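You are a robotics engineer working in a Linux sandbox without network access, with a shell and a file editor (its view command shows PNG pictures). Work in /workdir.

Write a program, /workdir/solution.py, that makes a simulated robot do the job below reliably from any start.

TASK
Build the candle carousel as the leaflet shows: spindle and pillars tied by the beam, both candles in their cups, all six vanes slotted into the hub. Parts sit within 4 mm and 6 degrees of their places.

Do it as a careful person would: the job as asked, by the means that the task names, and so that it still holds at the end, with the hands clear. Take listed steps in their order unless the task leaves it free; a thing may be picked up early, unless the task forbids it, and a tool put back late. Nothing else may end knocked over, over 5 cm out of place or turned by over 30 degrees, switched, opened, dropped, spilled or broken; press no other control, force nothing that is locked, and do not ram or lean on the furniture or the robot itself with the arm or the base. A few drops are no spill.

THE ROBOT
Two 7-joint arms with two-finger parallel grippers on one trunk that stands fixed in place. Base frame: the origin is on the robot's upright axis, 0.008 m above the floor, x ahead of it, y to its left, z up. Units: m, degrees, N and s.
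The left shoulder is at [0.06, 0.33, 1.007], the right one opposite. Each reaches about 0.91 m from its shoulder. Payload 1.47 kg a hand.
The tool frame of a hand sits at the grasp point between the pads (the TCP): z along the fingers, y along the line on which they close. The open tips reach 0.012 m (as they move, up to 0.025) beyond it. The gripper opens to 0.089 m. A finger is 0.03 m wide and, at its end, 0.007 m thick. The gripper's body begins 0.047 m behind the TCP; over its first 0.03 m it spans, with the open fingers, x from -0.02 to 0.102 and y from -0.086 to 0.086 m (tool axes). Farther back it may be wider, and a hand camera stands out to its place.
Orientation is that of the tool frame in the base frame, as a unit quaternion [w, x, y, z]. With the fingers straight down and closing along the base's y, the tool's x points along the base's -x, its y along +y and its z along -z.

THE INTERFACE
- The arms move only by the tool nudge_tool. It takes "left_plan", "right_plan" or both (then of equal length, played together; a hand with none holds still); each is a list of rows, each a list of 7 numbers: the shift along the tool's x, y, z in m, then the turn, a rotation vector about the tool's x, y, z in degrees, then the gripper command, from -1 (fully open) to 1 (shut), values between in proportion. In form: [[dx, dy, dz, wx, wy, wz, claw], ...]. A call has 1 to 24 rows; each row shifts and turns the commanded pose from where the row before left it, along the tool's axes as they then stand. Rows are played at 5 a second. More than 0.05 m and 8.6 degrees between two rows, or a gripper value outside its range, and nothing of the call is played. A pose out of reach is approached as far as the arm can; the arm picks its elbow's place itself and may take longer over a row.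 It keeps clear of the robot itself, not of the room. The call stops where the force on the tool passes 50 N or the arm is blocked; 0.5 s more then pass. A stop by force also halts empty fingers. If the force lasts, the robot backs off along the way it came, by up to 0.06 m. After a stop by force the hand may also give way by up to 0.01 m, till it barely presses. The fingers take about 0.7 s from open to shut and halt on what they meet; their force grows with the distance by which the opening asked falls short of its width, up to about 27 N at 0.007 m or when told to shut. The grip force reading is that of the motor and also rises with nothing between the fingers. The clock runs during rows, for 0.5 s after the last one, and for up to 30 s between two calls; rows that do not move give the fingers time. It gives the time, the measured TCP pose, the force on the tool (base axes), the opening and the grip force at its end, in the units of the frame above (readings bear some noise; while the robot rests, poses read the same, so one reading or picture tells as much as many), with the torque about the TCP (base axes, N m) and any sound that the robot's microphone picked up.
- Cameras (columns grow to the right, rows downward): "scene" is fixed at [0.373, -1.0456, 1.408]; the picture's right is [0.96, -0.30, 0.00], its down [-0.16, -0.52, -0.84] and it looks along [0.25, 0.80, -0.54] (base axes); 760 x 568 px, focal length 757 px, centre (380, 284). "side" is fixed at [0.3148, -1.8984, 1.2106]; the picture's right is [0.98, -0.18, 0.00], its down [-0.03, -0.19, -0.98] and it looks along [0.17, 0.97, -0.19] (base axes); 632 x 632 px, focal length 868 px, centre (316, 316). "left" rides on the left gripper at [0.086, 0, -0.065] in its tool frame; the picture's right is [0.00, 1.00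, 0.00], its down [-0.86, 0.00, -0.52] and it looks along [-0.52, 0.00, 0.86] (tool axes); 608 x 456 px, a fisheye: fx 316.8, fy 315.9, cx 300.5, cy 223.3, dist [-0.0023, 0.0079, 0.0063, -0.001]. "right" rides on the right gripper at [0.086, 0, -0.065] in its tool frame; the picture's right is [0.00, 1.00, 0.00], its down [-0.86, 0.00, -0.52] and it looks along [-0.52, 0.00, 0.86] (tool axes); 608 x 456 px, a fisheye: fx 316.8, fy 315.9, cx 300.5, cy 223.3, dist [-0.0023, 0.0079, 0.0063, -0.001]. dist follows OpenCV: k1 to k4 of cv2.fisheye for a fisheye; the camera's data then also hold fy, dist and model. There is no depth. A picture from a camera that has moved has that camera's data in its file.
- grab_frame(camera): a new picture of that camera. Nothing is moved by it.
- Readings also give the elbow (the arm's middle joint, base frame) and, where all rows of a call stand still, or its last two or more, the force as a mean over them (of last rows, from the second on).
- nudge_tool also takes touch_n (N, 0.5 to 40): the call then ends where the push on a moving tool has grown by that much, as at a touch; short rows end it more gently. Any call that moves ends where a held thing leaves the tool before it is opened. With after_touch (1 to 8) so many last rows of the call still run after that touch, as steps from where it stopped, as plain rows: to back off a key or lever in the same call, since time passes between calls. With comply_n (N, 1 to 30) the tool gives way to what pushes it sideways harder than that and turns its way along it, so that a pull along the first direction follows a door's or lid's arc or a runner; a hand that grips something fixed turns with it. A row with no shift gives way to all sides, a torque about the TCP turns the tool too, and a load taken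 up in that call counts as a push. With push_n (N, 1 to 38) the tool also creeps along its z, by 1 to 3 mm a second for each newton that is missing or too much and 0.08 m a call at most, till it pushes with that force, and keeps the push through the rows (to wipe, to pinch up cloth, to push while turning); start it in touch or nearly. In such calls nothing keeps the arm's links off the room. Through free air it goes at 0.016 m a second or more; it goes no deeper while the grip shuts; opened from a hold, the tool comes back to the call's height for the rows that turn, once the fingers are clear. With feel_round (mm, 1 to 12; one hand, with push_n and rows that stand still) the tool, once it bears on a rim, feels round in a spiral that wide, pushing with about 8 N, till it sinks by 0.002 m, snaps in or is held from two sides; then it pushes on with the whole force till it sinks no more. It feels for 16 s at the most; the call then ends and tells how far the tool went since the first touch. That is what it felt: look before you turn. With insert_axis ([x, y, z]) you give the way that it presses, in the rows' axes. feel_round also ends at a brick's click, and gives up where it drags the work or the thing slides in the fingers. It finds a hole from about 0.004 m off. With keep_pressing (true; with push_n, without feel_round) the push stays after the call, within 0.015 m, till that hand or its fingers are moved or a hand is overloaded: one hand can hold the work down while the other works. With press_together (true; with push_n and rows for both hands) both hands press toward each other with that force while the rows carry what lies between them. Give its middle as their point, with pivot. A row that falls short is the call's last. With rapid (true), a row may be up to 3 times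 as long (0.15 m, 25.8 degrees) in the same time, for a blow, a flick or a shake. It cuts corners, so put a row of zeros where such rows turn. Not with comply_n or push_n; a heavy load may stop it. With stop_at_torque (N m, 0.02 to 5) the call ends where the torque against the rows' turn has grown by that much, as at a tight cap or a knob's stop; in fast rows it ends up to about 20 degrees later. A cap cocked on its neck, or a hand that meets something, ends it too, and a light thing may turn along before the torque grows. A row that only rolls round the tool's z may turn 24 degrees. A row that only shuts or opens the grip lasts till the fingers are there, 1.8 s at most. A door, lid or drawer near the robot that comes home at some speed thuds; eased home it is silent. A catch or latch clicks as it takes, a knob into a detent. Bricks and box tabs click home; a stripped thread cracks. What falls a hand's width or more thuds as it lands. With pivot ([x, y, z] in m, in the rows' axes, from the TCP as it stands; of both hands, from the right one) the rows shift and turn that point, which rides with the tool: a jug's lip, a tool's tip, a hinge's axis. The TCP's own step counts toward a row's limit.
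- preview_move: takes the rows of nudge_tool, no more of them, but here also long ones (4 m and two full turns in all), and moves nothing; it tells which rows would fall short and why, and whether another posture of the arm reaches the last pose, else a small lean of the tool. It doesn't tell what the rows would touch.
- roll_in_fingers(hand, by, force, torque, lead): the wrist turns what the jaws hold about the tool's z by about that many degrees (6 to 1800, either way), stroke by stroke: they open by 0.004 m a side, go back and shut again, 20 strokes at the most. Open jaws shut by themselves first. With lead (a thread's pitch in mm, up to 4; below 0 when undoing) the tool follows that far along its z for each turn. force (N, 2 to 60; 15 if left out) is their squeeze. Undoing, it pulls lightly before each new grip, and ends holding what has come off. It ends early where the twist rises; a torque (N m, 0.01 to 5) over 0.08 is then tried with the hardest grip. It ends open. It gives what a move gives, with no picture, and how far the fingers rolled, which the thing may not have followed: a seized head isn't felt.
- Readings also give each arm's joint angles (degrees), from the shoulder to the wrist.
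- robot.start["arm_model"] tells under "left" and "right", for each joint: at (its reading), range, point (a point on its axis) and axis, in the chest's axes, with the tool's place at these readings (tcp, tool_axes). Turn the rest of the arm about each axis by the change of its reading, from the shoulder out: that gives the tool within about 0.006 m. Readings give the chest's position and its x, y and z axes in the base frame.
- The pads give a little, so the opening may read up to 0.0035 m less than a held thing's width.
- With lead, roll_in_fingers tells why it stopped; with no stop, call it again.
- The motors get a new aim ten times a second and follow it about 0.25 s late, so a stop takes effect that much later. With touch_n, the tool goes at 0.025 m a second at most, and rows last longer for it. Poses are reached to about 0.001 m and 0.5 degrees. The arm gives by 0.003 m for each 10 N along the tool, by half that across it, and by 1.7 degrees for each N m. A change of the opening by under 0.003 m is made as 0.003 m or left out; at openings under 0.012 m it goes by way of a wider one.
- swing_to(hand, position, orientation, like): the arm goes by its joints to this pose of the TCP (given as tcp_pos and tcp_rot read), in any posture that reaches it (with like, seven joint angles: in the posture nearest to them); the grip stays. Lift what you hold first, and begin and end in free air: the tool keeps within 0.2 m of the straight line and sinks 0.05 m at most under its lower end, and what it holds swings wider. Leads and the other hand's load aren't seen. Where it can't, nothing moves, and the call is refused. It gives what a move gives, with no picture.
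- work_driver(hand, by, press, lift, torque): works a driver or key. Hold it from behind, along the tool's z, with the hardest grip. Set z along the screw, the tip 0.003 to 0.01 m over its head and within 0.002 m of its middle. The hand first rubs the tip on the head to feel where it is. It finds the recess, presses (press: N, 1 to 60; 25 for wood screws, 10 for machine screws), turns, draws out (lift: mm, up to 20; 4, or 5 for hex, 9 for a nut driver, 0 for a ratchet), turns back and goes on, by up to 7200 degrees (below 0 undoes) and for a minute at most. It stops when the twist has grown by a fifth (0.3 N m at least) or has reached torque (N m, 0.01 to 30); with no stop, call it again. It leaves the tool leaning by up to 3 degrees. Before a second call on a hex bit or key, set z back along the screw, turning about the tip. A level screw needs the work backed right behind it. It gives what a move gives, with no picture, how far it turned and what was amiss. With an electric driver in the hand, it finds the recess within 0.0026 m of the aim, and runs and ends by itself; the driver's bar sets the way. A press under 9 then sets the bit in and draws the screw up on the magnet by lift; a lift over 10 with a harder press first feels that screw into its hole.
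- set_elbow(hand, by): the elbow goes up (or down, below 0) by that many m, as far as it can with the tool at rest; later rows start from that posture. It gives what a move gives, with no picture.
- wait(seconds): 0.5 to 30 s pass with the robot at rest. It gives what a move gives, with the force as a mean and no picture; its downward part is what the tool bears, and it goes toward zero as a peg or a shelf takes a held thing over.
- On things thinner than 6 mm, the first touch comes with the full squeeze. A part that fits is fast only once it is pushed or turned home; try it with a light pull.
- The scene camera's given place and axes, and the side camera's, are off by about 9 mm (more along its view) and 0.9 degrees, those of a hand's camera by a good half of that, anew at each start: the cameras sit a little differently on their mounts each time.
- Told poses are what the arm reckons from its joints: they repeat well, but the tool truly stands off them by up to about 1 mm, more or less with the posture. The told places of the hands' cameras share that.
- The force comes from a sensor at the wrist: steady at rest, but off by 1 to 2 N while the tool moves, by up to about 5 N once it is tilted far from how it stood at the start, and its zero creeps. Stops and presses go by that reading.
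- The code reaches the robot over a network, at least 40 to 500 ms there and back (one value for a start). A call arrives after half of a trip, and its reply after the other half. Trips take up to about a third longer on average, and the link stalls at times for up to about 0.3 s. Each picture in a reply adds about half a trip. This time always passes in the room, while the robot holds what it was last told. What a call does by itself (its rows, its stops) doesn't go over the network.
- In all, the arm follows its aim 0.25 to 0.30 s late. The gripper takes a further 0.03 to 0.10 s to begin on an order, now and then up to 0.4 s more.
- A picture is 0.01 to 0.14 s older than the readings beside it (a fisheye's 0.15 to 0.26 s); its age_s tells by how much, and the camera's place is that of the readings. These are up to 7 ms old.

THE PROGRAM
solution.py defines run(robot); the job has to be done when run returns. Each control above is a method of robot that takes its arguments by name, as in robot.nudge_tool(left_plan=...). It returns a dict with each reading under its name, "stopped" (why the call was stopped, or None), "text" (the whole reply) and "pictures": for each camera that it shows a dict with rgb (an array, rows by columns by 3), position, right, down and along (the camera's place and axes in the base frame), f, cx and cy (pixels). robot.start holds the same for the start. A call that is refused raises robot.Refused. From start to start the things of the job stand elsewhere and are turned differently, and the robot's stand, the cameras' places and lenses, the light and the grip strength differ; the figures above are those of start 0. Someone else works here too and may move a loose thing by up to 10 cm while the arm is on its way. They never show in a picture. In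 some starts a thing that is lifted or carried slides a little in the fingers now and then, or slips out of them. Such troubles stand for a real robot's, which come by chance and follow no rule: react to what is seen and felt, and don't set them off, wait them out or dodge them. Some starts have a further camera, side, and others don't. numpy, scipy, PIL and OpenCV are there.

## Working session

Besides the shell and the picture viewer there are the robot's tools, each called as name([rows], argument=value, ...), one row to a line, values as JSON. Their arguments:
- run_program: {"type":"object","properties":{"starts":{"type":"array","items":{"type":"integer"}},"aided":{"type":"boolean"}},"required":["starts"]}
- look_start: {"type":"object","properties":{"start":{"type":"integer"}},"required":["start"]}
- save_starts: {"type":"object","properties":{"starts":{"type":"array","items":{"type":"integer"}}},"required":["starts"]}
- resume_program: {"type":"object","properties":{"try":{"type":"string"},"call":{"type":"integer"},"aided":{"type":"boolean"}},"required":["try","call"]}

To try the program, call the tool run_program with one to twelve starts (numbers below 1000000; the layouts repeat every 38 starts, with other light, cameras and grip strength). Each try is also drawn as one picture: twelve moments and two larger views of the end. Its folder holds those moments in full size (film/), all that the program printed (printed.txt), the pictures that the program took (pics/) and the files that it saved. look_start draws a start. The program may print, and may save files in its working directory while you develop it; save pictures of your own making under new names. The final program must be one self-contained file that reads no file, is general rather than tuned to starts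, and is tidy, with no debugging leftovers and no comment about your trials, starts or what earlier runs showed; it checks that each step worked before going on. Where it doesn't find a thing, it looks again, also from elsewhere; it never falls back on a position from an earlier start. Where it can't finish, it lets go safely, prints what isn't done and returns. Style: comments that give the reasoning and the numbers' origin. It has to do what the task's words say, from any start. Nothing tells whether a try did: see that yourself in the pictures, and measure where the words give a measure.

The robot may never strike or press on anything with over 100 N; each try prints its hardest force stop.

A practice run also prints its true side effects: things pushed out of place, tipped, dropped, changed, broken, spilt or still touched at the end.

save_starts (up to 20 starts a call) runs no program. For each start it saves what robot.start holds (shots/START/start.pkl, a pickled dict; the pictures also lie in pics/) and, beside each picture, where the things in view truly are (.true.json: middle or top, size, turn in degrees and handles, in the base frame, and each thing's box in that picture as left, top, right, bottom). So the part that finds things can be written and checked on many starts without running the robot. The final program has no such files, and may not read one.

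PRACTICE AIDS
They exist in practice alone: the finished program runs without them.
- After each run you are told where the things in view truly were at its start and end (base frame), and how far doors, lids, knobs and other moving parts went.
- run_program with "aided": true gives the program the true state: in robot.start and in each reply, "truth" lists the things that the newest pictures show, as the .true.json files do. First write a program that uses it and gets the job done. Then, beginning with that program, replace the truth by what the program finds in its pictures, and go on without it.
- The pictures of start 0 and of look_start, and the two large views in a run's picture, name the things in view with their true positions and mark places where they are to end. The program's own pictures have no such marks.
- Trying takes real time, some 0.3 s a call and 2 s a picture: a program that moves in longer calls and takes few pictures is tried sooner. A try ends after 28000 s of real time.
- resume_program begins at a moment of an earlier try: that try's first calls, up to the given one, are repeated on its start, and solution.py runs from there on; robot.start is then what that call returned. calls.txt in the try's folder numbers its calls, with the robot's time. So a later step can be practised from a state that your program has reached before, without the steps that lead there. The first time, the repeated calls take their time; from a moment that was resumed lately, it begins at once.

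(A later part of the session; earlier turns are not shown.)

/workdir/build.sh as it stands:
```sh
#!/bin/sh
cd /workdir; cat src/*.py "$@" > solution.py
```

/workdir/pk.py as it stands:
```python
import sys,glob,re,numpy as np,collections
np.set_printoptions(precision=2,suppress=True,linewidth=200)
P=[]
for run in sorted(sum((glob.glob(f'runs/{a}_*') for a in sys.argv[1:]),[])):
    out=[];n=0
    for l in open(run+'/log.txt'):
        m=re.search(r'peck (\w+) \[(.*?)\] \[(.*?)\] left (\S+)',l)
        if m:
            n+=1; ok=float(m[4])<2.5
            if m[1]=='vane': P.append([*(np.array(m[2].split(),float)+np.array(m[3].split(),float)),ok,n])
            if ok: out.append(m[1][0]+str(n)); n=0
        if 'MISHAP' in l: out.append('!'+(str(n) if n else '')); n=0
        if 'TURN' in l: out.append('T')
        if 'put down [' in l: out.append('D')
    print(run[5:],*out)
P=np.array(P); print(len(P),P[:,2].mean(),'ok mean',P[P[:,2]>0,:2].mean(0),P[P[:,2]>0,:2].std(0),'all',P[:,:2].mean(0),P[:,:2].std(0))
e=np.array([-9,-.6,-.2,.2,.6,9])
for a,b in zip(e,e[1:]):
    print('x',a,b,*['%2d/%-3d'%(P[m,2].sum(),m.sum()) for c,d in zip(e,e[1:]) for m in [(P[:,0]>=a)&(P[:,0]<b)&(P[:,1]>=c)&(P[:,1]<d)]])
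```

```bash
cd /workdir && cat src/j_job.py
```

```text
# ======================================================================================
# The job
# ======================================================================================

def ring(radius, z, x=0):
    return [(x * X + radius * heading(angle) + z * Z) * MM for angle in range(0, 360, 90)]


# A joint is made by lowering a part through depth (mm), onto what is named. sights are the
# points around it, in the part's frame, that a camera has to see.
Joint = collections.namedtuple('Joint', 'onto depth sights')
JOINTS = {
    SPINDLE: [Joint('bearing', 18, ring(7, 4))],
    PILLAR: [Joint('socket', 13, ring(9, 4))],
    CANDLE: [Joint('cup', 13.5, ring(11, 4))],
    BEAM: [Joint('needle', 12, ring(8, -6)),
           Joint('pegs', PEG, ring(13, -4, -SOCKET_SPAN) + ring(13, -4, SOCKET_SPAN))],
    HUB: [Joint('needle', HUB_HOLE, ring(8, -6))],
    VANE: [Joint('slot', 2 * VANE_HALF, ring(11, -2, -5))],
}
HOVER = 8        # mm above a joint's mouth at which the part is looked at
TOUCH = 2.5      # N: above the noise of a moving tool, and too little to shift a part in the fingers
PATIENCE = 5     # tries after which a step is given up


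def grip_doubt(part):
    """Flat pads leave a part free to slide and to swivel between them, and no more."""
    return doubt((2.5, 0.3, 2.5), (0.4, 3, 0.4), inverse(part.pose))


class Job(Planner):

    # ---- taking and leaving ----

    def approach(self, part, arm, grasp, stop):
        """Put the open fingers round a part, after a last look at it from close by."""
        part.pose = part.pose @ inverse(part.place) @ stop.pose
        self.clear_away(self.other(arm))
        arm.set_gap(grasp.gap)
        self.travel(arm, stop.pose @ grasp.pose @ shift(z=-STAND_OFF), stop.angles)
        views = self.look(arm)
        if part.bearer:
            self.measure(views)
            share, count = agreement(views, part, self.things)
        else:
            share, count = refine(views, part, self.things, level_doubt(part, (2, 2, 0.2), (0.02, 0.02, 1.5)), 16)
        log('pre-grasp', part.shape.name, round(share, 2), count, mmdeg(inverse(stop.pose) @ part.place))  # DEV
        snap(views, [part], self.things)  # DEV
        if share < SURE or apart(stop.pose, part.place)[0] > 10 * MM:
            raise Mishap(f'the {part.shape.name} is not where it was')
        goal = part.place @ grasp.pose @ inverse(arm.error.pose)
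        near, nearer = goal @ raised(-35), goal @ raised(-4)
        if arm.play(arm.line(near, 5) + arm.line(nearer, 5, near) + arm.line(goal, 1.5, nearer), touch_n=4):
            # Round a lying part, the lower finger may reach the table a little early.
            if apart(goal, arm.pose)[0] > 3.5 * MM:
                raise Mishap(f'the fingers met something on their way to the {part.shape.name}')

    def take_hold(self, part, arm, grasp, stop):
        self.approach(part, arm, grasp, stop)
        arm.set_gap(0)
        log('gap', arm.gap, arm.force)  # DEV
        if not grasp.width - 3.5 < arm.gap < grasp.width + 1.5:
            gap = arm.gap
            arm.set_gap(max(grasp.gap, gap + 6))
            raise Mishap(f'the fingers shut to {gap:.1f} mm on the {part.shape.name}')

    def pick(self, carry):
        part, arm, grasp = carry.part, carry.arm, carry.grasp
        self.take_hold(part, arm, grasp, carry.start)
        part.pose, part.holder = inverse(grasp.pose), arm
        arm.load, arm.grasp, arm.astray, start = part, grasp, False, arm.aim
        try:
            fumble(self, arm)  # DEV
            arm.move(lifted(start, 45 * MM), 5)
        except Mishap:
            # What is still in the fingers goes back down where it came from.
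            if arm.load:
                arm.glide(start, 1.5, touch_n=TOUCH)
                self.let_go(arm)
            raise

    def let_go(self, arm, bearer=None):
        part, arm.load = arm.load, None
        part.pose = inverse(bearer.place) @ part.place if bearer else part.place
        part.holder, part.bearer = None, bearer
        arm.set_gap(arm.grasp.gap)
        self.back_off(arm)

    @staticmethod
    def back_off(arm):
        arm.play([arm.aim @ raised(-back) for back in (3, 7, 13, 22, 36, 55)])

    def clear_away(self, arm):
        """Park an arm, and before it the other one if that bars its way."""
        if not self.route(arm, *self.perch(arm)):
            self.park(self.other(arm))
        self.park(arm)

    def set_down(self, carry):
        """Lower the held part till it touches, and let go of it."""
        arm, goal = carry.arm, carry.end.pose @ inverse(carry.part.pose)
        self.travel(arm, lifted(goal, (90 if arm.astray else 30) * MM), carry.end.angles)
        arm.glide(lifted(goal, -20 * MM), 1.4, touch_n=TOUCH)
        log('put down', (arm.pose - goal)[:3, 3] * 1e3)  # DEV
        self.let_go(arm)

    def lay_over(self, carry):
        self.set_down(carry)
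        part = carry.part
        part.pose = carry.end.pose
        spread = level_doubt(part, (3, 3, 0.2), (0.02, 0.02, 4))
        if refine(self.look(carry.arm), part, self.things, spread, 30)[0] < SURE:
            raise Mishap(f'the {part.shape.name} did not stay as it was put down')

    # ---- making a joint ----

    def target(self, carry, joint):
        """The part's pose with the joint made, going by the latest fit."""
        pose = self.bearer_for(carry.part.shape).place @ carry.way
        if joint.onto == 'needle':
            pose[:3, 3] = apply(self.seated(SPINDLE)[0].place, SPINDLE_LENGTH * MM * Z) - joint.depth * MM * Z
        if joint.onto == 'pegs':
            a, b = (apply(pillar.place, PILLAR_LENGTH * MM * Z) for pillar in self.seated(PILLAR))
            pose = frame((a + b) / 2 - joint.depth * MM * Z, Z, (b - a) * np.sign((b - a) @ pose[:3, 0]))
        return pose

    def watch(self, carry, joint):
        """Views of a joint: two from the free hand, square to each other, and the holder's own."""
        arm, watcher = carry.arm, self.other(carry.arm)
        watcher.set_gap(min(watcher.asked_gap, 30))
        target = self.target(carry, joint)
        points = np.vstack([apply(pose, joint.sights) for pose in (carry.part.place, target @ raised(joint.depth))])
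        covers = [(thing.shape, thing.place) for thing in (*self.things, arm.hand)]
        # The watcher also keeps clear of where the holder goes next.
        goal = target @ inverse(carry.part.pose)
        rivals = [arm.angles, *arm.solve(np.array([goal, goal @ shift(z=-STAND_OFF)]), arm.angles)[0]]
        views = []

        def dislike(sights):
            # Looking a little downward gives the plain table as a background.
            taken = [unit((view.camera[:3, 3] - points.mean(0))[:2]) for view in views]
            return 6 * (sights[:, 2] - 0.4) ** 2 + sum(6 * (unit(sights[:, :2]) @ old) ** 4 for old in taken)

        for _ in range(2):
            pose, angles, cost = self.vantage(watcher, points, dislike, covers, rivals)
            if pose is None:
                break
            log('watch', round(cost, 2), ((pose @ watcher.mount.pose)[:3, 3] - points.mean(0)) * 1e3, angles.round())  # DEV
            if apart(pose, watcher.pose)[0] > 1 * MM:
                self.travel(watcher, pose, angles)
            views += self.look(watcher)
        return views + self.look(arm)

    def lower(self, arm, target, joint):
        """Lower the held part toward target till it touches; returns how many mm it is short."""
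        def station(height):
            # The hand turns only in steps of about 0.8 degrees, so its turn is taken as it is read.
            reach = (arm.load.place - arm.pose)[:3, 3]
            return shift(*apply(target, height * MM * Z) - reach - arm.aim[:3, 3]) @ arm.aim

        arm.move(station(joint.depth + HOVER - 1), 5)
        # A stop comes 0.25 s late, so the rows are short at the mouth and at the bottom.
        heights = np.r_[joint.depth + np.array([4, 2, 1, 0, -1, -2]),
                        np.linspace(joint.depth - 4, 2.5, int(joint.depth / 3.5)), np.arange(1.2, -4, -1.2)]
        f0 = arm.force; off = np.zeros(2)  # DEV
        stopped = arm.play([station(height) for height in heights], touch_n=TOUCH)
        short = (arm.pose - station(0))[:3, 3] @ target[:3, 2] / MM
        log('peck', arm.load.shape.name, self.aside, off[:2], 'left', round(short, 1), 'of', joint.depth, bool(stopped), ((arm.pose - station(short))[:3, 3] @ target[:3, :2]) * 1e3, arm.force - f0)  # DEV
        return short

    def see_held(self, views, part):
        """Fit the held part and the carousel to the views; returns whether the part shows."""
        self.measure(views, part, grip_doubt(part))
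        return agreement(views, part, self.things)[0] > SURE

    def find_held(self, views, part):
        """The same, and if the part doesn't show there, for one that has slid a long way."""
        before = part.pose
        if not self.see_held(views, part):
            part.pose = before
            for times, reach in ((5, 70), (2, 30)):
                Fit(views, {part: times ** 2 * grip_doubt(part)}, self.things).hunt(part, [part], reach)
            if not self.see_held(views, part):
                part.pose, part.holder.astray = before, True
                raise Mishap(f'the {part.shape.name} has shifted in the fingers')

    def is_made(self, carry, joint):
        """Whether the joint looks made; a part that gives way in the fingers only feels so."""
        views = self.look(*self.arms)
        self.see_held(views, carry.part)
        off = inverse(self.target(carry, joint)) @ carry.part.place
        log('made?', mmdeg(off))  # DEV
        return (max(length(off[:2, 3]), off[2, 3]) < 3 * MM and angle_between(off[:3, 2], Z) < 7
                and not gone(views, carry.part, self.things))

    def join(self, carry, joint):
        """Line the held part up by sight and lower it, till it goes in.

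        The arm lands about 0.3 mm off its aim, which is all the play that a joint has, so it may
        take several tries. They spread out in a sunflower pattern, in case the views mislead.
        """
        arm, part = carry.arm, carry.part
        near = False
        for tries in range(24):
            # The base stays put under a touch on the rim, but all that stands on it shifts a little.
            if not (near and tries % 4 and (part.shape in RODS or self.see_held(self.look(*self.arms), part))):
                self.find_held(self.watch(carry, joint), part)
            target = self.target(carry, joint) @ shift(*0.22 * MM * np.sqrt(tries) * heading(137.5 * tries))
            self.aside = mmdeg(inverse(self.target(carry, joint)) @ target)[:2]  # DEV
            hover = target @ raised(joint.depth + HOVER) @ inverse(arm.error.pose @ part.pose)
            distance, angle = apart(hover, arm.pose)
            log('correction', mmdeg(inverse(arm.pose @ part.pose) @ hover @ part.pose))  # DEV
            if angle > 0.8:
                arm.move(hover, 3)
            near = distance < 10 * MM and angle < 6
            if near and self.lower(arm, target, joint) < 2.5 and self.is_made(carry, joint):
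                return
            arm.move(hover, 3)
        raise Mishap(f'the {part.shape.name} did not go onto the {joint.onto}')

    def seat(self, carry):
        arm, part = carry.arm, carry.part
        first = JOINTS[part.shape][0]
        hover = self.target(carry, first) @ raised(first.depth + HOVER) @ inverse(part.pose)
        self.travel(arm, lifted(hover, 30 * MM), carry.end.angles)
        if arm.glide(hover, 3, touch_n=TOUCH):
            arm.move(lifted(arm.aim, HOVER * MM), 3)
        for joint in JOINTS[part.shape]:
            self.join(carry, joint)
        self.let_go(arm, self.bearer_for(part.shape))
        views = self.look(*self.arms)
        self.measure(views, part, PLAY[part.shape] + doubt(1, 0.5))
        log('PLACED', part.shape.name, part.pose[:3, 3] * 1e3, mmdeg(inverse(self.nominal(part)) @ part.pose))  # DEV
        if agreement(views, part, self.things)[0] < SURE or not self.at_home(part):
            raise Mishap(f'the {part.shape.name} does not sit right')

    # ---- turning the hub ----

    def stroke_toward(self, angles):
        """The easiest stroke by one of angles, or else part of the way; or None."""
        return next(filter(None, (self.stroke(np.divide(angles, parts)) for parts in (1, 2, 3))), None)

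    def turn_hub(self, stroke):
        """Turn the hub by a vane, which also brings a leaning frame upright."""
        if not stroke:
            raise Mishap('no hand can turn the hub')
        cost, vane, arm, grasp, stop, angle = stroke
        log('TURN', arm.name, round(cost, 2), grasp.pitch, round(angle))  # DEV
        hub = self.seated(HUB)[0]
        before = bearing(hub.pose[:, 0])
        self.take_hold(vane, arm, grasp, stop)
        angle += wrap(before - bearing(hub.pose[:, 0]))
        seat = self.base.pose @ SEATS[HUB][0]
        upright = seat @ inverse(self.base.pose @ swayed(HUB, SEATS[HUB][0], self.sway))
        # The joints lag unevenly; at 2 degrees a row the tool keeps to the arc.
        arc = [self.about_spindle(part_way) @ upright for part_way in np.linspace(0, angle, 2 + int(abs(angle) / 2))]
        stopped = arm.play(arm.line(upright @ arm.aim, 1.5) + [step @ arm.aim for step in arc], touch_n=6)
        log('turned', stopped, arm.force, self.sway * 1e3)  # DEV
        arm.set_gap(grasp.gap)
        self.back_off(arm)
        if stopped:
            raise Mishap(stopped)
        hub.pose = inverse(self.base.pose) @ arc[-1] @ hub.place
        self.measure(self.look(arm))

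    def askew(self):
        """The turn that brings two vanes over the beam, as the leaflet shows them from above."""
        return wrap(-bearing(self.seated(HUB)[0].pose[:, 0]), 60)

    def offer_slot(self):
        """The slots for the next vane, with the hub turned till one of them is easy to reach.

        The first three vanes go into every other slot, as in the leaflet; that keeps the hub level.
        """
        slots = self.free_seats(VANE)
        threes = [[slot for slot in SEATS[VANE][k::2] if any(slot is free for free in slots)] for k in (0, 1)]
        if 0 < len(threes[0]) != len(threes[1]) > 0:
            slots = min(threes, key=len)
        for _ in range(4):
            now = self.direct(self.at_hand(VANE), slots)
            anyhow = self.direct_anywhere()
            if not self.seated(VANE) or not anyhow or (now and now.cost < anyhow.cost + 0.8):
                break
            turns = [wrap(bearing(anyhow.way[:, 0]) - bearing(slot[:, 0])) for slot in slots]
            least = min(turns, key=abs)
            # Within 20 degrees of the best side a slot is as good as there.
            stroke = self.stroke_toward([angle - np.clip(angle / 2, -20, 20)
                                         for angle in turns if abs(angle) < abs(least) + 45])
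            if not stroke:
                return self.free_seats(VANE)
            self.turn_hub(stroke)
        return slots

    def direct_anywhere(self):
        """The easiest Carry of a vane if a free slot faced any way wanted."""
        things = self.things
        self.things = [thing for thing in things if thing not in self.seated(VANE)]
        carry = self.direct(self.at_hand(VANE), [spin @ SEATS[VANE][0] for spin in ROUND])
        self.things = things
        return carry

    # ---- the steps ----

    def at_hand(self, shape):
        return [part for part in self.loose(shape) if part.holder] or self.loose(shape)

    def add(self, shape):
        """Bring a part of that shape into its seat, or a carry nearer to it."""
        parts = self.at_hand(shape)
        if not parts:
            raise Mishap(f'no loose {shape.name} was found')
        if shape is VANE:
            ways = self.offer_slot()
        else:
            # The far seat first, while nothing stands in front of it.
            seat = max(self.free_seats(shape), key=lambda pose: (self.base.pose @ pose)[0, 3])
            ways = [seat @ spin for spin in SPINS[shape]]
        carry = self.direct(parts, ways)
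        if not carry:
            anywhere = [spin @ SEATS[VANE][0] for spin in ROUND] if shape is VANE else ways
            carry = next(filter(None, (self.indirect(part, anywhere) for part in parts)), None)
        if not carry:
            raise Mishap(f'no hand can bring the {shape.name} to its place')
        log('PLAN', shape.name, carry.arm.name, round(carry.cost, 2), carry.grasp.pitch, carry.start.angles.round(), carry.way is not None, carry.end.angles.round())  # DEV
        if not carry.part.holder:
            self.pick(carry)
        if carry.way is None:
            self.lay_over(carry)
        else:
            self.seat(carry)

    def withdraw(self):
        """Take both hands up out of the work and park them."""
        self.things = [thing for thing in self.things if not thing.holder or thing.holder.load is thing]
        for arm in self.arms:
            if arm.load:
                arm.glide(lifted(arm.aim, 30 * MM), 5)
            elif self.clearances(arm, arm.pose[None], arm.angles[None], arm.gap).min() < 15 * MM:
                self.back_off(arm)
        for arm in sorted(self.arms, key=lambda arm: bool(arm.load)):
            if arm.load and arm.astray:
                self.unload(arm)
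            self.clear_away(arm)

    def unload(self, arm):
        carry = self.indirect(arm.load)
        if not carry:
            raise Mishap(f'there is no place to put the {arm.load.shape.name} down')
        self.set_down(carry)

    def undone(self):
        """What is still to do, in order: for each step its name, and what does it or part of it."""
        steps = [(f'{shape.name} {number + 1} of {len(seats)}', functools.partial(self.add, shape))
                 for shape, seats in SEATS.items() for number in range(len(self.seated(shape)), len(seats))]
        if self.seated(VANE) and self.sway.any():
            steps.insert(0, ('setting the frame upright', lambda: self.turn_hub(self.stroke([0]))))
        if self.seated(VANE) and abs(self.askew()) > 2.5:
            steps.append(('turning two vanes over the beam', lambda: self.turn_hub(self.stroke_toward([self.askew()]))))
        return steps

    def build(self):
        """Work through the steps. After a mishap, and before ending, all is looked over anew."""
        for arm in self.arms:
            arm.glide(lifted(arm.pose, max(arm.shoulder[2] + 0.1 - arm.pose[2, 3], 0)), 40)
        tries, lost = collections.Counter(), True
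        while True:
            name, step = ('looking', self.look_over) if lost or not self.undone() else self.undone()[0]
            tries[name] += 1
            if tries[name] > PATIENCE:
                return
            try:
                step()
            except Mishap as mishap:
                log('MISHAP', name, mishap)  # DEV
                lost = True
                continue
            if name == 'looking' and not self.undone():
                return
            tries['looking'], lost = 0, False

    def look_over(self):
        self.withdraw()
        self.survey()

    def leave(self):
        """Put down what is still held, and take the hands away."""
        with contextlib.suppress(Mishap):
            self.withdraw()
        for arm in self.arms:
            with contextlib.suppress(Mishap):
                if arm.load:
                    self.unload(arm)
        with contextlib.suppress(Mishap):
            self.withdraw()


def run(robot):
    job = Job(robot)
    job.build()
    job.leave()
    undone = [name for name, _ in job.undone()]
    print('Not done: ' + ', '.join(undone) + '.' if undone else 'The carousel is built.')
```

```bash
cd /workdir && ./build.sh tap.py && python3 -c "import solution" && cp -r src old/src_022 && echo ok
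```

```text
ok
```

run_program(starts=[1,5,6,8,9,10,11,12,13,14,15,16], aided=true)

```text
start 1: the program ran to its end; ended at 1509 s after 741 calls; force stops 0; side effects: none; picture: runs/022_start1/film.png
truly, at the start (base frame, m): carousel base middle [0.661, -0.007, 0.751], turned -97.0 degrees; carousel spindle middle [0.564, 0.476, 0.832], turned 120.0 degrees; carousel pillar middle [0.762, 0.313, 0.825], turned -26.0 degrees; carousel candle middle [0.722, 0.232, 0.773], turned -26.0 degrees; carousel pillar middle [0.742, 0.273, 0.825], turned -26.0 degrees; carousel candle middle [0.702, 0.192, 0.773], turned -26.0 degrees; carousel beam middle [0.555, 0.215, 0.739], turned -111.0 degrees; carousel hub middle [0.485, -0.136, 0.743], turned -126.0 degrees; carousel vane middle [0.608, -0.181, 0.75], turned 173.0 degrees; carousel vane middle [0.603, -0.227, 0.75], turned 173.0 degrees; carousel vane middle [0.597, -0.272, 0.75], turned 173.0 degrees; carousel vane middle [0.592, -0.318, 0.75], turned 173.0 degrees; carousel vane middle [0.586, -0.364, 0.75], turned 173.0 degrees; carousel vane middle [0.431, -0.448, 0.739], turned 32.0 degrees; vane rail middle [0.651, -0.302, 0.745], turned 173.0 degrees
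truly, at the end (base frame, m): carousel base middle [0.661, -0.007, 0.751], turned -97.0 degrees; carousel spindle middle [0.661, -0.007, 0.852], turned 46.0 degrees; carousel pillar middle [0.654, -0.074, 0.836], turned -3.0 degrees; carousel candle middle [0.591, 0.001, 0.788], turned -33.0 degrees; carousel pillar middle [0.669, 0.061, 0.836], turned -124.0 degrees; carousel candle middle [0.732, -0.015, 0.788], turned 42.0 degrees; carousel beam middle [0.662, -0.006, 0.913], turned -96.0 degrees; carousel hub middle [0.661, -0.007, 0.947], turned -97.0 degrees; carousel vane middle [0.669, 0.055, 0.95], turned 83.0 degrees; carousel vane middle [0.611, 0.031, 0.95], turned 143.0 degrees; carousel vane middle [0.712, -0.045, 0.95], turned -37.0 degrees; carousel vane middle [0.719, 0.018, 0.95], turned 23.0 degrees; carousel vane middle [0.654, -0.07, 0.95], turned -97.0 degrees; carousel vane middle [0.603, -0.032, 0.95], turned -157.0 degrees
The carousel is built.

start 5: the program ran to its end; ended at 1629 s after 810 calls; force stops 0; side effects: none; picture: runs/022_start5/film.png
truly, at the start (base frame, m): carousel base middle [0.779, 0.126, 0.761], turned 178.0 degrees; carousel spindle middle [0.673, 0.667, 0.842], turned -54.0 degrees; carousel pillar middle [0.689, 0.42, 0.835], turned 0.0 degrees; carousel candle middle [0.689, 0.33, 0.783], turned 0.0 degrees; carousel pillar middle [0.689, 0.375, 0.835], turned 0.0 degrees; carousel candle middle [0.689, 0.285, 0.783], turned 0.0 degrees; carousel beam middle [0.528, 0.484, 0.748], turned -157.0 degrees; carousel hub middle [0.478, -0.036, 0.753], turned 76.0 degrees; carousel vane middle [0.609, 0.16, 0.748], turned -71.0 degrees; carousel vane middle [0.69, -0.13, 0.76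], turned -174.0 degrees; carousel vane middle [0.695, -0.176, 0.76], turned -174.0 degrees; carousel vane middle [0.7, -0.221, 0.76], turned -174.0 degrees; carousel vane middle [0.705, -0.267, 0.76], turned -174.0 degrees; carousel vane middle [0.56, -0.225, 0.748], turned 108.0 degrees
truly, at the end (base frame, m): carousel base middle [0.779, 0.126, 0.761], turned 178.0 degrees; carousel spindle middle [0.779, 0.126, 0.862], turned -95.0 degrees; carousel pillar middle [0.711, 0.128, 0.846], turned -32.0 degrees; carousel candle middle [0.78, 0.197, 0.798], turned -7.0 degrees; carousel pillar middle [0.847, 0.124, 0.846], turned -76.0 degrees; carousel candle middle [0.777, 0.056, 0.798], turned 14.0 degrees; carousel beam middle [0.779, 0.126, 0.922], turned 179.0 degrees; carousel hub middle [0.778, 0.127, 0.957], turned -121.0 degrees; carousel vane middle [0.715, 0.128, 0.96], turned 179.0 degrees; carousel vane middle [0.809, 0.072, 0.96], turned -61.0 degrees; carousel vane middle [0.748, 0.182, 0.959], turned 119.0 degrees; carousel vane middle [0.841, 0.125, 0.96], turned -1.0 degrees; carousel vane middle [0.746, 0.073, 0.96], turned -121.0 degrees; carousel vane middle [0.811, 0.18, 0.959], turned 59.0 degrees
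The carousel is built.

start 6: the program ran to its end; ended at 1104 s after 578 calls; force stops 0; side effects: none; picture: runs/022_start6/film.png
truly, at the start (base frame, m): carousel base middle [0.412, 0.004, 0.766], turned 157.0 degrees; carousel spindle middle [0.767, 0.309, 0.847], turned 38.0 degrees; carousel pillar middle [0.714, 0.186, 0.84], turned -10.0 degrees; carousel candle middle [0.699, 0.098, 0.788], turned -10.0 degrees; carousel pillar middle [0.707, 0.142, 0.84], turned -10.0 degrees; carousel candle middle [0.691, 0.053, 0.788], turned -10.0 degrees; carousel beam middle [0.531, 0.26, 0.754], turned 44.0 degrees; carousel hub middle [0.36, -0.305, 0.758], turned -31.0 degrees; carousel vane middle [0.613, -0.227, 0.766], turned 156.0 degrees; carousel vane middle [0.594, -0.269, 0.766], turned 156.0 degrees; carousel vane middle [0.576, -0.311, 0.766], turned 156.0 degrees; carousel vane middle [0.557, -0.353, 0.766], turned 156.0 degrees; carousel vane middle [0.539, -0.395, 0.766], turned 156.0 degrees; carousel vane middle [0.411, -0.545, 0.754], turned 64.0 degrees; vane rail middle [0.619, -0.355, 0.76], turned 156.0 degrees
truly, at the end (base frame, m): carousel base middle [0.412, 0.004, 0.766], turned 157.0 degrees; carousel spindle middle [0.412, 0.003, 0.867], turned 2.0 degrees; carousel pillar middle [0.349, 0.03, 0.851], turned -107.0 degrees; carousel candle middle [0.44, 0.07, 0.803], turned 101.0 degrees; carousel pillar middle [0.475, -0.022, 0.851], turned 57.0 degrees; carousel candle middle [0.384, -0.062, 0.803], turned 162.0 degrees; carousel beam middle [0.413, 0.004, 0.928], turned -22.0 degrees; carousel hub middle [0.413, 0.003, 0.962], turned -9.0 degrees; carousel vane middle [0.613, -0.227,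 0.766], turned 156.0 degrees; carousel vane middle [0.595, -0.269, 0.766], turned 156.0 degrees; carousel vane middle [0.475, -0.007, 0.965], turned -9.0 degrees; carousel vane middle [0.39, 0.062, 0.966], turned 111.0 degrees; carousel vane middle [0.372, -0.046, 0.966], turned -129.0 degrees; carousel vane middle [0.411, -0.545, 0.754], turned 64.0 degrees
Not done: vane 4 of 6, vane 5 of 6, vane 6 of 6, turning two vanes over the beam.

start 8: the program ran to its end; ended at 1318 s after 648 calls; force stops 0; side effects: none; picture: runs/022_start8/film.png
truly, at the start (base frame, m): carousel base middle [0.552, 0.049, 0.758], turned -160.0 degrees; carousel spindle middle [0.723, 0.435, 0.827], turned -34.0 degrees; carousel pillar middle [0.629, 0.363, 0.832], turned -7.0 degrees; carousel candle middle [0.618, 0.274, 0.78], turned -7.0 degrees; carousel pillar middle [0.624, 0.319, 0.832], turned -7.0 degrees; carousel candle middle [0.613, 0.229, 0.78], turned -7.0 degrees; carousel beam middle [0.398, 0.307, 0.746], turned -86.0 degrees; carousel hub middle [0.487, -0.225, 0.75], turned -167.0 degrees; carousel vane middle [0.576, -0.121, 0.758], turned -173.0 degrees; carousel vane middle [0.582, -0.167, 0.758], turned -173.0 degrees; carousel vane middle [0.587, -0.213, 0.758], turned -173.0 degrees; carousel vane middle [0.593, -0.258, 0.758], turned -173.0 degrees; carousel vane middle [0.479, -0.321, 0.746], turned -31.0 degrees; carousel vane middle [0.506, -0.456, 0.746], turned -154.0 degrees; carousel parts block middle [0.627, 0.348, 0.751], turned -97.0 degrees; vane rail middle [0.647, -0.229, 0.752], turned -173.0 degrees
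truly, at the end (base frame, m): carousel base middle [0.552, 0.048, 0.758], turned -160.0 degrees; carousel spindle middle [0.552, 0.048, 0.859], turned -56.0 degrees; carousel pillar middle [0.616, 0.071, 0.843], turned -33.0 degrees; carousel candle middle [0.576, -0.018, 0.795], turned -106.0 degrees; carousel pillar middle [0.488, 0.025, 0.843], turned -49.0 degrees; carousel candle middle [0.528, 0.115, 0.795], turned -32.0 degrees; carousel beam middle [0.553, 0.048, 0.92], turned 20.0 degrees; carousel hub middle [0.552, 0.049, 0.954], turned 138.0 degrees; carousel vane middle [0.599, 0.006, 0.957], turned -42.0 degrees; carousel vane middle [0.612, 0.068, 0.957], turned 18.0 degrees; carousel vane middle [0.506, 0.091, 0.958], turned 138.0 degrees; carousel vane middle [0.54, -0.013, 0.958], turned -102.0 degrees; carousel vane middle [0.565, 0.11, 0.958], turned 78.0 degrees; carousel vane middle [0.493, 0.029, 0.958], turned -162.0 degrees
The carousel is built.

start 9: the program ran to its end; ended at 1437 s after 666 calls; force stops 0; side effects: none; picture: runs/022_start9/film.png
truly, at the start (base frame, m): carousel base middle [0.584, 0.079, 0.755], turned -123.0 degrees; carousel spindle middle [0.731, 0.36, 0.836], turned 33.0 degrees; carousel pillar middle [0.569, 0.421, 0.829], turned 0.0 degrees; carousel candle middle [0.57, 0.331, 0.777], turned 0.0 degrees; carousel pillar middle [0.57, 0.376, 0.829], turned 0.0 degrees; carousel candle middle [0.57, 0.286, 0.777], turned 0.0 degrees; carousel beam middle [0.425, 0.447, 0.743], turned 61.0 degrees; carousel hub middle [0.41, -0.188, 0.747], turned 103.0 degrees; carousel vane middle [0.665, -0.094, 0.754], turned 173.0 degrees; carousel vane middle [0.659, -0.14, 0.754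], turned 173.0 degrees; carousel vane middle [0.654, -0.186, 0.754], turned 173.0 degrees; carousel vane middle [0.649, -0.231, 0.754], turned 173.0 degrees; carousel vane middle [0.53, -0.372, 0.743], turned 113.0 degrees; carousel vane middle [0.6, -0.332, 0.743], turned -87.0 degrees; carousel parts block middle [0.57, 0.406, 0.748], turned -90.0 degrees
truly, at the end (base frame, m): carousel base middle [0.584, 0.079, 0.755], turned -123.0 degrees; carousel spindle middle [0.584, 0.079, 0.856], turned 4.0 degrees; carousel pillar middle [0.547, 0.021, 0.84], turned -47.0 degrees; carousel candle middle [0.524, 0.117, 0.792], turned -32.0 degrees; carousel pillar middle [0.621, 0.136, 0.84], turned 162.0 degrees; carousel candle middle [0.644, 0.04, 0.792], turned -3.0 degrees; carousel beam middle [0.584, 0.079, 0.917], turned -122.0 degrees; carousel hub middle [0.584, 0.078, 0.951], turned -123.0 degrees; carousel vane middle [0.55, 0.025, 0.954], turned -123.0 degrees; carousel vane middle [0.647, 0.075, 0.954], turned -3.0 degrees; carousel vane middle [0.521, 0.081, 0.954], turned 177.0 degrees; carousel vane middle [0.613, 0.022, 0.954], turned -63.0 degrees; carousel vane middle [0.618, 0.131, 0.955], turned 57.0 degrees; carousel vane middle [0.555, 0.134, 0.955], turned 117.0 degrees; carousel parts block middle [0.57, 0.406, 0.748], turned -90.0 degrees
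The carousel is built.

start 10: the program ran to its end; ended at 1467 s after 648 calls; force stops 0; side effects: none; picture: runs/022_start10/film.png
truly, at the start (base frame, m): carousel base middle [0.696, 0.015, 0.761], turned 91.0 degrees; carousel spindle middle [0.911, 0.432, 0.842], turned -9.0 degrees; carousel pillar middle [0.748, 0.308, 0.835], turned 0.0 degrees; carousel candle middle [0.748, 0.218, 0.783], turned 0.0 degrees; carousel pillar middle [0.748, 0.263, 0.835], turned 0.0 degrees; carousel candle middle [0.748, 0.173, 0.783], turned 0.0 degrees; carousel beam middle [0.587, 0.3, 0.748], turned 168.0 degrees; carousel hub middle [0.573, -0.205, 0.753], turned -73.0 degrees; carousel vane middle [0.716, -0.182, 0.76], turned -180.0 degrees; carousel vane middle [0.716, -0.228, 0.76], turned -180.0 degrees; carousel vane middle [0.716, -0.274, 0.76], turned -180.0 degrees; carousel vane middle [0.717, -0.32, 0.76], turned -180.0 degrees; carousel vane middle [0.717, -0.366, 0.76], turned -180.0 degrees; carousel vane middle [0.592, -0.419, 0.748], turned 57.0 degrees
truly, at the end (base frame, m): carousel base middle [0.696, 0.015, 0.761], turned 91.0 degrees; carousel spindle middle [0.697, 0.015, 0.862], turned 7.0 degrees; carousel pillar middle [0.698, -0.054, 0.846], turned 91.0 degrees; carousel candle middle [0.626, 0.013, 0.798], turned -14.0 degrees; carousel pillar middle [0.695, 0.083, 0.846], turned -26.0 degrees; carousel candle middle [0.767, 0.016, 0.798], turned -89.0 degrees; carousel beam middle [0.697, 0.015, 0.922], turned 91.0 degrees; carousel hub middle [0.698, 0.015, 0.957], turned -88.0 degrees; carousel vane middle [0.696, 0.078, 0.96], turned 92.0 degrees; carousel vane middle [0.753, -0.015, 0.959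], turned -28.0 degrees; carousel vane middle [0.752, 0.048, 0.959], turned 32.0 degrees; carousel vane middle [0.643, 0.045, 0.96], turned 152.0 degrees; carousel vane middle [0.7, -0.048, 0.96], turned -88.0 degrees; carousel vane middle [0.644, -0.018, 0.96], turned -148.0 degrees
The carousel is built.

start 11: the program ran to its end; ended at 1948 s after 856 calls; force stops 0; side effects: cc pillar1 on the floor; cc beam on the floor; picture: runs/022_start11/film.png
truly, at the start (base frame, m): carousel base middle [0.581, -0.04, 0.759], turned -81.0 degrees; carousel spindle middle [0.42, 0.43, 0.84], turned 5.0 degrees; carousel pillar middle [0.656, 0.249, 0.833], turned -8.0 degrees; carousel candle middle [0.643, 0.16, 0.781], turned -8.0 degrees; carousel pillar middle [0.65, 0.205, 0.833], turned -8.0 degrees; carousel candle middle [0.637, 0.116, 0.781], turned -8.0 degrees; carousel beam middle [0.412, 0.192, 0.747], turned 178.0 degrees; carousel hub middle [0.472, -0.228, 0.751], turned -84.0 degrees; carousel vane middle [0.603, -0.221, 0.758], turned 169.0 degrees; carousel vane middle [0.594, -0.266, 0.758], turned 169.0 degrees; carousel vane middle [0.586, -0.312, 0.758], turned 169.0 degrees; carousel vane middle [0.577, -0.357, 0.758], turned 169.0 degrees; carousel vane middle [0.568, -0.402, 0.758], turned 169.0 degrees; carousel vane middle [0.375, -0.47, 0.747], turned 147.0 degrees; vane rail middle [0.637, -0.345, 0.753], turned 169.0 degrees; candle carousel leaflet middle [0.864, -0.238, 0.873], turned -85.0 degrees
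truly, at the end (base frame, m): carousel base middle [0.581, -0.04, 0.759], turned -81.0 degrees; carousel spindle middle [0.581, -0.042, 0.86], turned -62.0 degrees; carousel pillar middle [0.571, 0.027, 0.844], turned -29.0 degrees; carousel candle middle [0.511, -0.051, 0.796], turned -29.0 degrees; carousel pillar middle [0.118, -0.468, 0.009], turned 120.0 degrees; carousel candle middle [0.651, -0.029, 0.796], turned 164.0 degrees; carousel beam middle [-0.354, -0.683, 0.007], turned 39.0 degrees; carousel hub middle [0.651, -0.09, 0.771], turned 110.0 degrees; carousel vane middle [0.603, -0.221, 0.758], turned 169.0 degrees; carousel vane middle [0.594, -0.267, 0.758], turned 169.0 degrees; carousel vane middle [0.586, -0.312, 0.758], turned 169.0 degrees; carousel vane middle [0.713, -0.101, 0.774], turned -10.0 degrees; carousel vane middle [0.629, -0.031, 0.774], turned 110.0 degrees; carousel vane middle [0.375, -0.47, 0.747], turned 147.0 degrees
Not done: pillar 2 of 2, beam 1 of 1, hub 1 of 1, vane 1 of 6, vane 2 of 6, vane 3 of 6, vane 4 of 6, vane 5 of 6, vane 6 of 6.

start 12: the program ran to its end; ended at 1282 s after 644 calls; force stops 0; side effects: none; picture: runs/022_start12/film.png
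truly, at the start (base frame, m): carousel base middle [0.669, -0.158, 0.768], turned -14.0 degrees; carousel spindle middle [0.572, 0.322, 0.849], turned -78.0 degrees; carousel pillar middle [0.712, 0.157, 0.842], turned -20.0 degrees; carousel candle middle [0.681, 0.073, 0.79], turned -20.0 degrees; carousel pillar middle [0.697, 0.115, 0.842], turned -20.0 degrees; carousel candle middle [0.666, 0.03, 0.79], turned -20.0 degrees; carousel beam middle [0.536, 0.197, 0.756], turned -19.0 degrees; carousel hub middle [0.444, -0.258, 0.76], turned 47.0 degrees; carousel vane middle [0.63, -0.338, 0.767], turned 171.0 degrees; carousel vane middle [0.623, -0.383, 0.767], turned 171.0 degrees; carousel vane middle [0.616, -0.429, 0.767], turned 171.0 degrees; carousel vane middle [0.609, -0.474, 0.767], turned 171.0 degrees; carousel vane middle [0.602, -0.52, 0.767], turned 171.0 degrees; carousel vane middle [0.419, -0.582, 0.756], turned -33.0 degrees; vane rail middle [0.669, -0.46, 0.762], turned 171.0 degrees
truly, at the end (base frame, m): carousel base middle [0.669, -0.158, 0.768], turned -14.0 degrees; carousel spindle middle [0.669, -0.158, 0.869], turned -138.0 degrees; carousel pillar middle [0.603, -0.141, 0.853], turned -49.0 degrees; carousel candle middle [0.652, -0.226, 0.805], turned -33.0 degrees; carousel pillar middle [0.735, -0.175, 0.853], turned 12.0 degrees; carousel candle middle [0.687, -0.089, 0.805], turned -108.0 degrees; carousel beam middle [0.67, -0.158, 0.93], turned -14.0 degrees; carousel hub middle [0.668, -0.158, 0.964], turned -135.0 degrees; carousel vane middle [0.713, -0.114, 0.967], turned 45.0 degrees; carousel vane middle [0.685, -0.219, 0.967], turned -75.0 degrees; carousel vane middle [0.608, -0.142, 0.967], turned 165.0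 degrees; carousel vane middle [0.652, -0.097, 0.967], turned 105.0 degrees; carousel vane middle [0.729, -0.174, 0.967], turned -15.0 degrees; carousel vane middle [0.624, -0.203, 0.967], turned -135.0 degrees
The carousel is built.

start 13: the program ran to its end; ended at 1247 s after 615 calls; force stops 0; side effects: none; picture: runs/022_start13/film.png
truly, at the start (base frame, m): carousel base middle [0.466, 0.084, 0.767], turned -173.0 degrees; carousel spindle middle [0.627, 0.511, 0.848], turned -119.0 degrees; carousel pillar middle [0.646, 0.394, 0.841], turned -11.0 degrees; carousel candle middle [0.629, 0.306, 0.789], turned -11.0 degrees; carousel pillar middle [0.637, 0.35, 0.841], turned -11.0 degrees; carousel candle middle [0.62, 0.261, 0.789], turned -11.0 degrees; carousel beam middle [0.446, 0.348, 0.754], turned -3.0 degrees; carousel hub middle [0.383, -0.182, 0.759], turned 34.0 degrees; carousel vane middle [0.509, -0.104, 0.766], turned -166.0 degrees; carousel vane middle [0.52, -0.148, 0.766], turned -166.0 degrees; carousel vane middle [0.532, -0.193, 0.766], turned -166.0 degrees; carousel vane middle [0.543, -0.237, 0.766], turned -166.0 degrees; carousel vane middle [0.555, -0.282, 0.766], turned -166.0 degrees; carousel vane middle [0.39, -0.28, 0.755], turned 13.0 degrees; vane rail middle [0.593, -0.201, 0.761], turned -166.0 degrees; carousel parts block middle [0.643, 0.379, 0.759], turned -101.0 degrees
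truly, at the end (base frame, m): carousel base middle [0.466, 0.084, 0.767], turned -173.0 degrees; carousel spindle middle [0.466, 0.084, 0.868], turned 168.0 degrees; carousel pillar middle [0.533, 0.092, 0.852], turned -37.0 degrees; carousel candle middle [0.458, 0.155, 0.804], turned -64.0 degrees; carousel pillar middle [0.398, 0.076, 0.852], turned 40.0 degrees; carousel candle middle [0.474, 0.014, 0.804], turned 69.0 degrees; carousel beam middle [0.466, 0.085, 0.928], turned 7.0 degrees; carousel hub middle [0.466, 0.085, 0.963], turned 66.0 degrees; carousel vane middle [0.528, 0.092, 0.966], turned 6.0 degrees; carousel vane middle [0.503, 0.034, 0.966], turned -54.0 degrees; carousel vane middle [0.491, 0.142, 0.966], turned 66.0 degrees; carousel vane middle [0.403, 0.078, 0.966], turned -174.0 degrees; carousel vane middle [0.428, 0.135, 0.966], turned 126.0 degrees; carousel vane middle [0.441, 0.027, 0.966], turned -114.0 degrees
The carousel is built.

start 14: the program ran to its end; ended at 1493 s after 843 calls; force stops 0; side effects: none; picture: runs/022_start14/film.png
truly, at the start (base frame, m): carousel base middle [0.642, 0.041, 0.758], turned -9.0 degrees; carousel spindle middle [0.782, 0.465, 0.839], turned 25.0 degrees; carousel pillar middle [0.697, 0.381, 0.832], turned -21.0 degrees; carousel candle middle [0.665, 0.297, 0.78], turned -21.0 degrees; carousel pillar middle [0.681, 0.339, 0.832], turned -21.0 degrees; carousel candle middle [0.649, 0.255, 0.78], turned -21.0 degrees; carousel beam middle [0.526, 0.368, 0.746], turned -152.0 degrees; carousel hub middle [0.446, 0.005, 0.75], turned 170.0 degrees; carousel vane middle [0.432, -0.086, 0.746], turned 170.0 degrees; carousel vane middle [0.626, -0.153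, 0.757], turned 174.0 degrees; carousel vane middle [0.622, -0.199, 0.757], turned 174.0 degrees; carousel vane middle [0.504, -0.198, 0.746], turned 55.0 degrees; carousel vane middle [0.613, -0.291, 0.757], turned 174.0 degrees; carousel vane middle [0.515, -0.416, 0.746], turned 40.0 degrees; vane rail middle [0.676, -0.228, 0.752], turned 174.0 degrees
truly, at the end (base frame, m): carousel base middle [0.642, 0.041, 0.758], turned -9.0 degrees; carousel spindle middle [0.643, 0.041, 0.859], turned -48.0 degrees; carousel pillar middle [0.575, 0.052, 0.843], turned -44.0 degrees; carousel candle middle [0.631, -0.029, 0.795], turned 30.0 degrees; carousel pillar middle [0.709, 0.031, 0.843], turned 164.0 degrees; carousel candle middle [0.653, 0.111, 0.795], turned -45.0 degrees; carousel beam middle [0.642, 0.041, 0.92], turned 171.0 degrees; carousel hub middle [0.643, 0.041, 0.954], turned -70.0 degrees; carousel vane middle [0.705, 0.031, 0.957], turned -10.0 degrees; carousel vane middle [0.684, 0.089, 0.957], turned 50.0 degrees; carousel vane middle [0.581, 0.052, 0.958], turned 170.0 degrees; carousel vane middle [0.603, -0.007, 0.958], turned -130.0 degrees; carousel vane middle [0.665, -0.018, 0.957], turned -70.0 degrees; carousel vane middle [0.622, 0.1, 0.957], turned 110.0 degrees
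The carousel is built.

start 15: the program ran to its end; ended at 1521 s after 824 calls; force stops 0; side effects: none; picture: runs/022_start15/film.png
truly, at the start (base frame, m): carousel base middle [0.421, 0.067, 0.765], turned 2.0 degrees; carousel spindle middle [0.392, 0.396, 0.846], turned -26.0 degrees; carousel pillar middle [0.635, 0.28, 0.839], turned 33.0 degrees; carousel candle middle [0.683, 0.205, 0.787], turned 33.0 degrees; carousel pillar middle [0.659, 0.243, 0.839], turned 33.0 degrees; carousel candle middle [0.707, 0.167, 0.787], turned 33.0 degrees; carousel beam middle [0.443, 0.239, 0.752], turned 170.0 degrees; carousel hub middle [0.404, -0.124, 0.757], turned -126.0 degrees; carousel vane middle [0.599, -0.102, 0.753], turned -142.0 degrees; carousel vane middle [0.631, -0.253, 0.764], turned 165.0 degrees; carousel vane middle [0.62, -0.298, 0.764], turned 165.0 degrees; carousel vane middle [0.608, -0.342, 0.764], turned 165.0 degrees; carousel vane middle [0.596, -0.387, 0.764], turned 165.0 degrees; carousel vane middle [0.538, -0.499, 0.753], turned -109.0 degrees; vane rail middle [0.669, -0.335, 0.759], turned 165.0 degrees; carousel parts block middle [0.643, 0.268, 0.757], turned -57.0 degrees
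truly, at the end (base frame, m): carousel base middle [0.421, 0.067, 0.765], turned 2.0 degrees; carousel spindle middle [0.422, 0.066, 0.866], turned -58.0 degrees; carousel pillar middle [0.489, 0.069, 0.85], turned -11.0 degrees; carousel candle middle [0.423, -0.005, 0.802], turned -115.0 degrees; carousel pillar middle [0.353, 0.064, 0.85], turned -56.0 degrees; carousel candle middle [0.418, 0.138, 0.802], turned 33.0 degrees; carousel beam middle [0.422, 0.066, 0.926], turned -178.0 degrees; carousel hub middle [0.423, 0.066, 0.961], turned 62.0 degrees; carousel vane middle [0.456, 0.012, 0.963], turned -58.0 degrees; carousel vane middle [0.36, 0.064, 0.965], turned -178.0 degrees; carousel vane middle [0.486, 0.067, 0.963], turned 2.0 degrees; carousel vane middle [0.393, 0.01, 0.964], turned -118.0 degrees; carousel vane middle [0.39, 0.119, 0.964], turned 122.0 degrees; carousel vane middle [0.453, 0.121, 0.964], turned 62.0 degrees
The carousel is built.

start 16: the program ran to its end; ended at 1497 s after 695 calls; force stops 0; side effects: none; picture: runs/022_start16/film.png
truly, at the start (base frame, m): carousel base middle [0.61, 0.137, 0.756], turned 19.0 degrees; carousel spindle middle [0.682, 0.581, 0.837], turned -139.0 degrees; carousel pillar middle [0.623, 0.438, 0.83], turned -3.0 degrees; carousel candle middle [0.618, 0.349, 0.778], turned -3.0 degrees; carousel pillar middle [0.621, 0.394, 0.83], turned -3.0 degrees; carousel candle middle [0.616, 0.304, 0.778], turned -3.0 degrees; carousel beam middle [0.456, 0.441, 0.743], turned 162.0 degrees; carousel hub middle [0.515, -0.21, 0.748], turned -6.0 degrees; carousel vane middle [0.468, -0.088, 0.744], turned 104.0 degrees; carousel vane middle [0.643, -0.063, 0.755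], turned 178.0 degrees; carousel vane middle [0.642, -0.109, 0.755], turned 178.0 degrees; carousel vane middle [0.64, -0.155, 0.755], turned 178.0 degrees; carousel vane middle [0.639, -0.201, 0.755], turned 178.0 degrees; carousel vane middle [0.626, -0.297, 0.744], turned 86.0 degrees; vane rail middle [0.698, -0.134, 0.75], turned 178.0 degrees; carousel parts block middle [0.622, 0.423, 0.748], turned -93.0 degrees
truly, at the end (base frame, m): carousel base middle [0.61, 0.137, 0.756], turned 19.0 degrees; carousel spindle middle [0.61, 0.137, 0.857], turned -163.0 degrees; carousel pillar middle [0.674, 0.159, 0.841], turned -15.0 degrees; carousel candle middle [0.633, 0.07, 0.793], turned 46.0 degrees; carousel pillar middle [0.545, 0.114, 0.841], turned -30.0 degrees; carousel candle middle [0.586, 0.204, 0.793], turned -30.0 degrees; carousel beam middle [0.61, 0.137, 0.917], turned -161.0 degrees; carousel hub middle [0.609, 0.137, 0.952], turned 139.0 degrees; carousel vane middle [0.669, 0.157, 0.955], turned 19.0 degrees; carousel vane middle [0.657, 0.095, 0.955], turned -41.0 degrees; carousel vane middle [0.621, 0.198, 0.955], turned 79.0 degrees; carousel vane middle [0.597, 0.075, 0.955], turned -101.0 degrees; carousel vane middle [0.562, 0.178, 0.955], turned 139.0 degrees; carousel vane middle [0.55, 0.116, 0.955], turned -161.0 degrees
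The carousel is built.
```

```bash
cd /workdir; grep -E 'MISHAP|STOP|END|REFUSED' runs/022_*/log.txt | cut -c1-220; python3 pk.py 022 | cut -c1-260
```

```text
runs/022_start1/log.txt:[580 1186s] MISHAP vane 5 of 6 the vane is not where it was
runs/022_start1/log.txt:[741 1509s] END real 2812 cpu 321
runs/022_start10/log.txt:[648 1467s] END real 2540 cpu 271
runs/022_start11/log.txt:[382 792s] REFUSED swing_to it found no way there; nothing moved
runs/022_start11/log.txt:[384 794s] REFUSED swing_to it found no way there; nothing moved
runs/022_start11/log.txt:[386 795s] REFUSED swing_to it found no way there; nothing moved
runs/022_start11/log.txt:[410 852s] MISHAP vane 3 of 6 the left hand found no free way
runs/022_start11/log.txt:[441 922s] MISHAP vane 3 of 6 the left hand found no free way
runs/022_start11/log.txt:[461 972s] MISHAP vane 3 of 6 the left hand found no free way
runs/022_start11/log.txt:[485 1029s] MISHAP vane 3 of 6 the left hand found no free way
runs/022_start11/log.txt:[534 1129s] MISHAP pillar 2 of 2 the vane is not where it was
runs/022_start11/log.txt:[654 1431s] MISHAP pillar 2 of 2 the pillar has shifted in the fingers
runs/022_start11/log.txt:[724 1592s] MISHAP pillar 2 of 2 no loose pillar was found
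runs/022_start11/log.txt:[790 1770s] MISHAP pillar 2 of 2 no loose pillar was found
runs/022_start11/log.txt:[856 1948s] END real 4738 cpu 2134
runs/022_start12/log.txt:[644 1282s] END real 2314 cpu 245
runs/022_start13/log.txt:[429 886s] REFUSED swing_to it found no way there; nothing moved
runs/022_start13/log.txt:[513 1070s] MISHAP vane 6 of 6 the fingers met something on their way to the vane
runs/022_start13/log.txt:[615 1246s] END real 2293 cpu 317
runs/022_start14/log.txt:[620 1106s] REFUSED swing_to it found no way there; nothing moved
runs/022_start14/log.txt:[693 1246s] MISHAP vane 6 of 6 the fingers met something on their way to the vane
runs/022_start14/log.txt:[843 1492s] END real 2823 cpu 337
runs/022_start15/log.txt:[334 596s] MISHAP beam 1 of 1 the beam is not where it was
runs/022_start15/log.txt:[637 1174s] MISHAP vane 5 of 6 the fingers met something on their way to the vane
runs/022_start15/log.txt:[824 1520s] END real 2757 cpu 352
runs/022_start16/log.txt:[553 1211s] REFUSED swing_to it found no way there; nothing moved
runs/022_start16/log.txt:[695 1497s] END real 2696 cpu 324
runs/022_start5/log.txt:[810 1628s] END real 2945 cpu 304
runs/022_start6/log.txt:[380 711s] REFUSED swing_to it found no way there; nothing moved
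runs/022_start6/log.txt:[408 765s] MISHAP vane 4 of 6 the right hand found no free way
runs/022_start6/log.txt:[439 830s] MISHAP vane 4 of 6 the right hand found no free way
runs/022_start6/log.txt:[481 921s] MISHAP vane 4 of 6 the right hand found no free way
runs/022_start6/log.txt:[509 977s] MISHAP vane 4 of 6 the right hand found no free way
runs/022_start6/log.txt:[551 1066s] MISHAP vane 4 of 6 the right hand found no free way
runs/022_start6/log.txt:[578 1104s] END real 1903 cpu 290
runs/022_start8/log.txt:[648 1318s] END real 2426 cpu 318
runs/022_start9/log.txt:[73 163s] REFUSED swing_to it found no way there; nothing moved
runs/022_start9/log.txt:[427 930s] REFUSED swing_to it found no way there; nothing moved
runs/022_start9/log.txt:[470 1008s] MISHAP vane 5 of 6 the vane is not where it was
runs/022_start9/log.txt:[604 1318s] REFUSED swing_to it found no way there; nothing moved
runs/022_start9/log.txt:[666 1436s] END real 2425 cpu 289
022_start1 s1 p2 p1 c2 c1 b1 b1 h1 h4 h2 v2 v1 T v2 v1 v4 ! v1 T T v1 T
022_start10 s1 p1 p1 c2 c1 b1 b1 h1 v1 T v1 T T v1 v1 T v1 T v3 T
022_start11 s2 p1 p1 c1 c1 b1 b1 h1 v1 T v1 T ! T ! T ! T ! ! s1 ! ! !
022_start12 s1 p2 p3 c1 c1 b1 b1 h1 v2 v2 v1 T v1 v1 T T v1 T
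022_start13 s1 p1 p2 c1 c1 b1 b1 h1 h1 v1 v2 v1 v1 v1 T ! v1 T
022_start14 s1 p3 p1 c1 c1 b1 b1 h1 h4 h4 h4 h1 h2 v1 v1 T v1 v1 T v1 T T T ! v1 T T T
022_start15 s2 p3 p1 c1 c18 c5 ! b1 b1 h1 v3 v1 T v1 v1 ! v2 T T v1 T
022_start16 s1 p1 p2 c1 c1 b1 b1 h1 v4 v1 T v2 v1 T T T v1 T T v1 T
022_start5 s1 p1 p1 c1 c1 b1 b1 h1 h4 h4 h4 v4 T v1 T T v1 v4 T v4 D T T v1 T
022_start6 s1 p2 p1 c4 c1 b1 b1 h1 v1 v1 v1 ! ! ! ! !
022_start8 s1 p2 p1 c1 c1 b1 b1 h1 v1 v1 T T v1 v1 v1 T v1 T T
022_start9 s1 p1 p1 c1 c3 b1 b1 h1 v1 v1 v1 v3 T ! T T T v1 D v1 T
94 0.7021276595744681 ok mean [0.   0.02] [0.08 0.11] all [-0.01  0.01] [0.08 0.13]
x -9.0 -0.6  0/0    0/0    0/0    0/0    0/0  
x -0.6 -0.2  0/0    0/0    0/0    0/0    0/0  
x -0.2 0.2  0/0    3/8   58/81   0/0    0/0  
x 0.2 0.6  0/0    0/0    0/0    5/5    0/0  
x 0.6 9.0  0/0    0/0    0/0    0/0    0/0  
```

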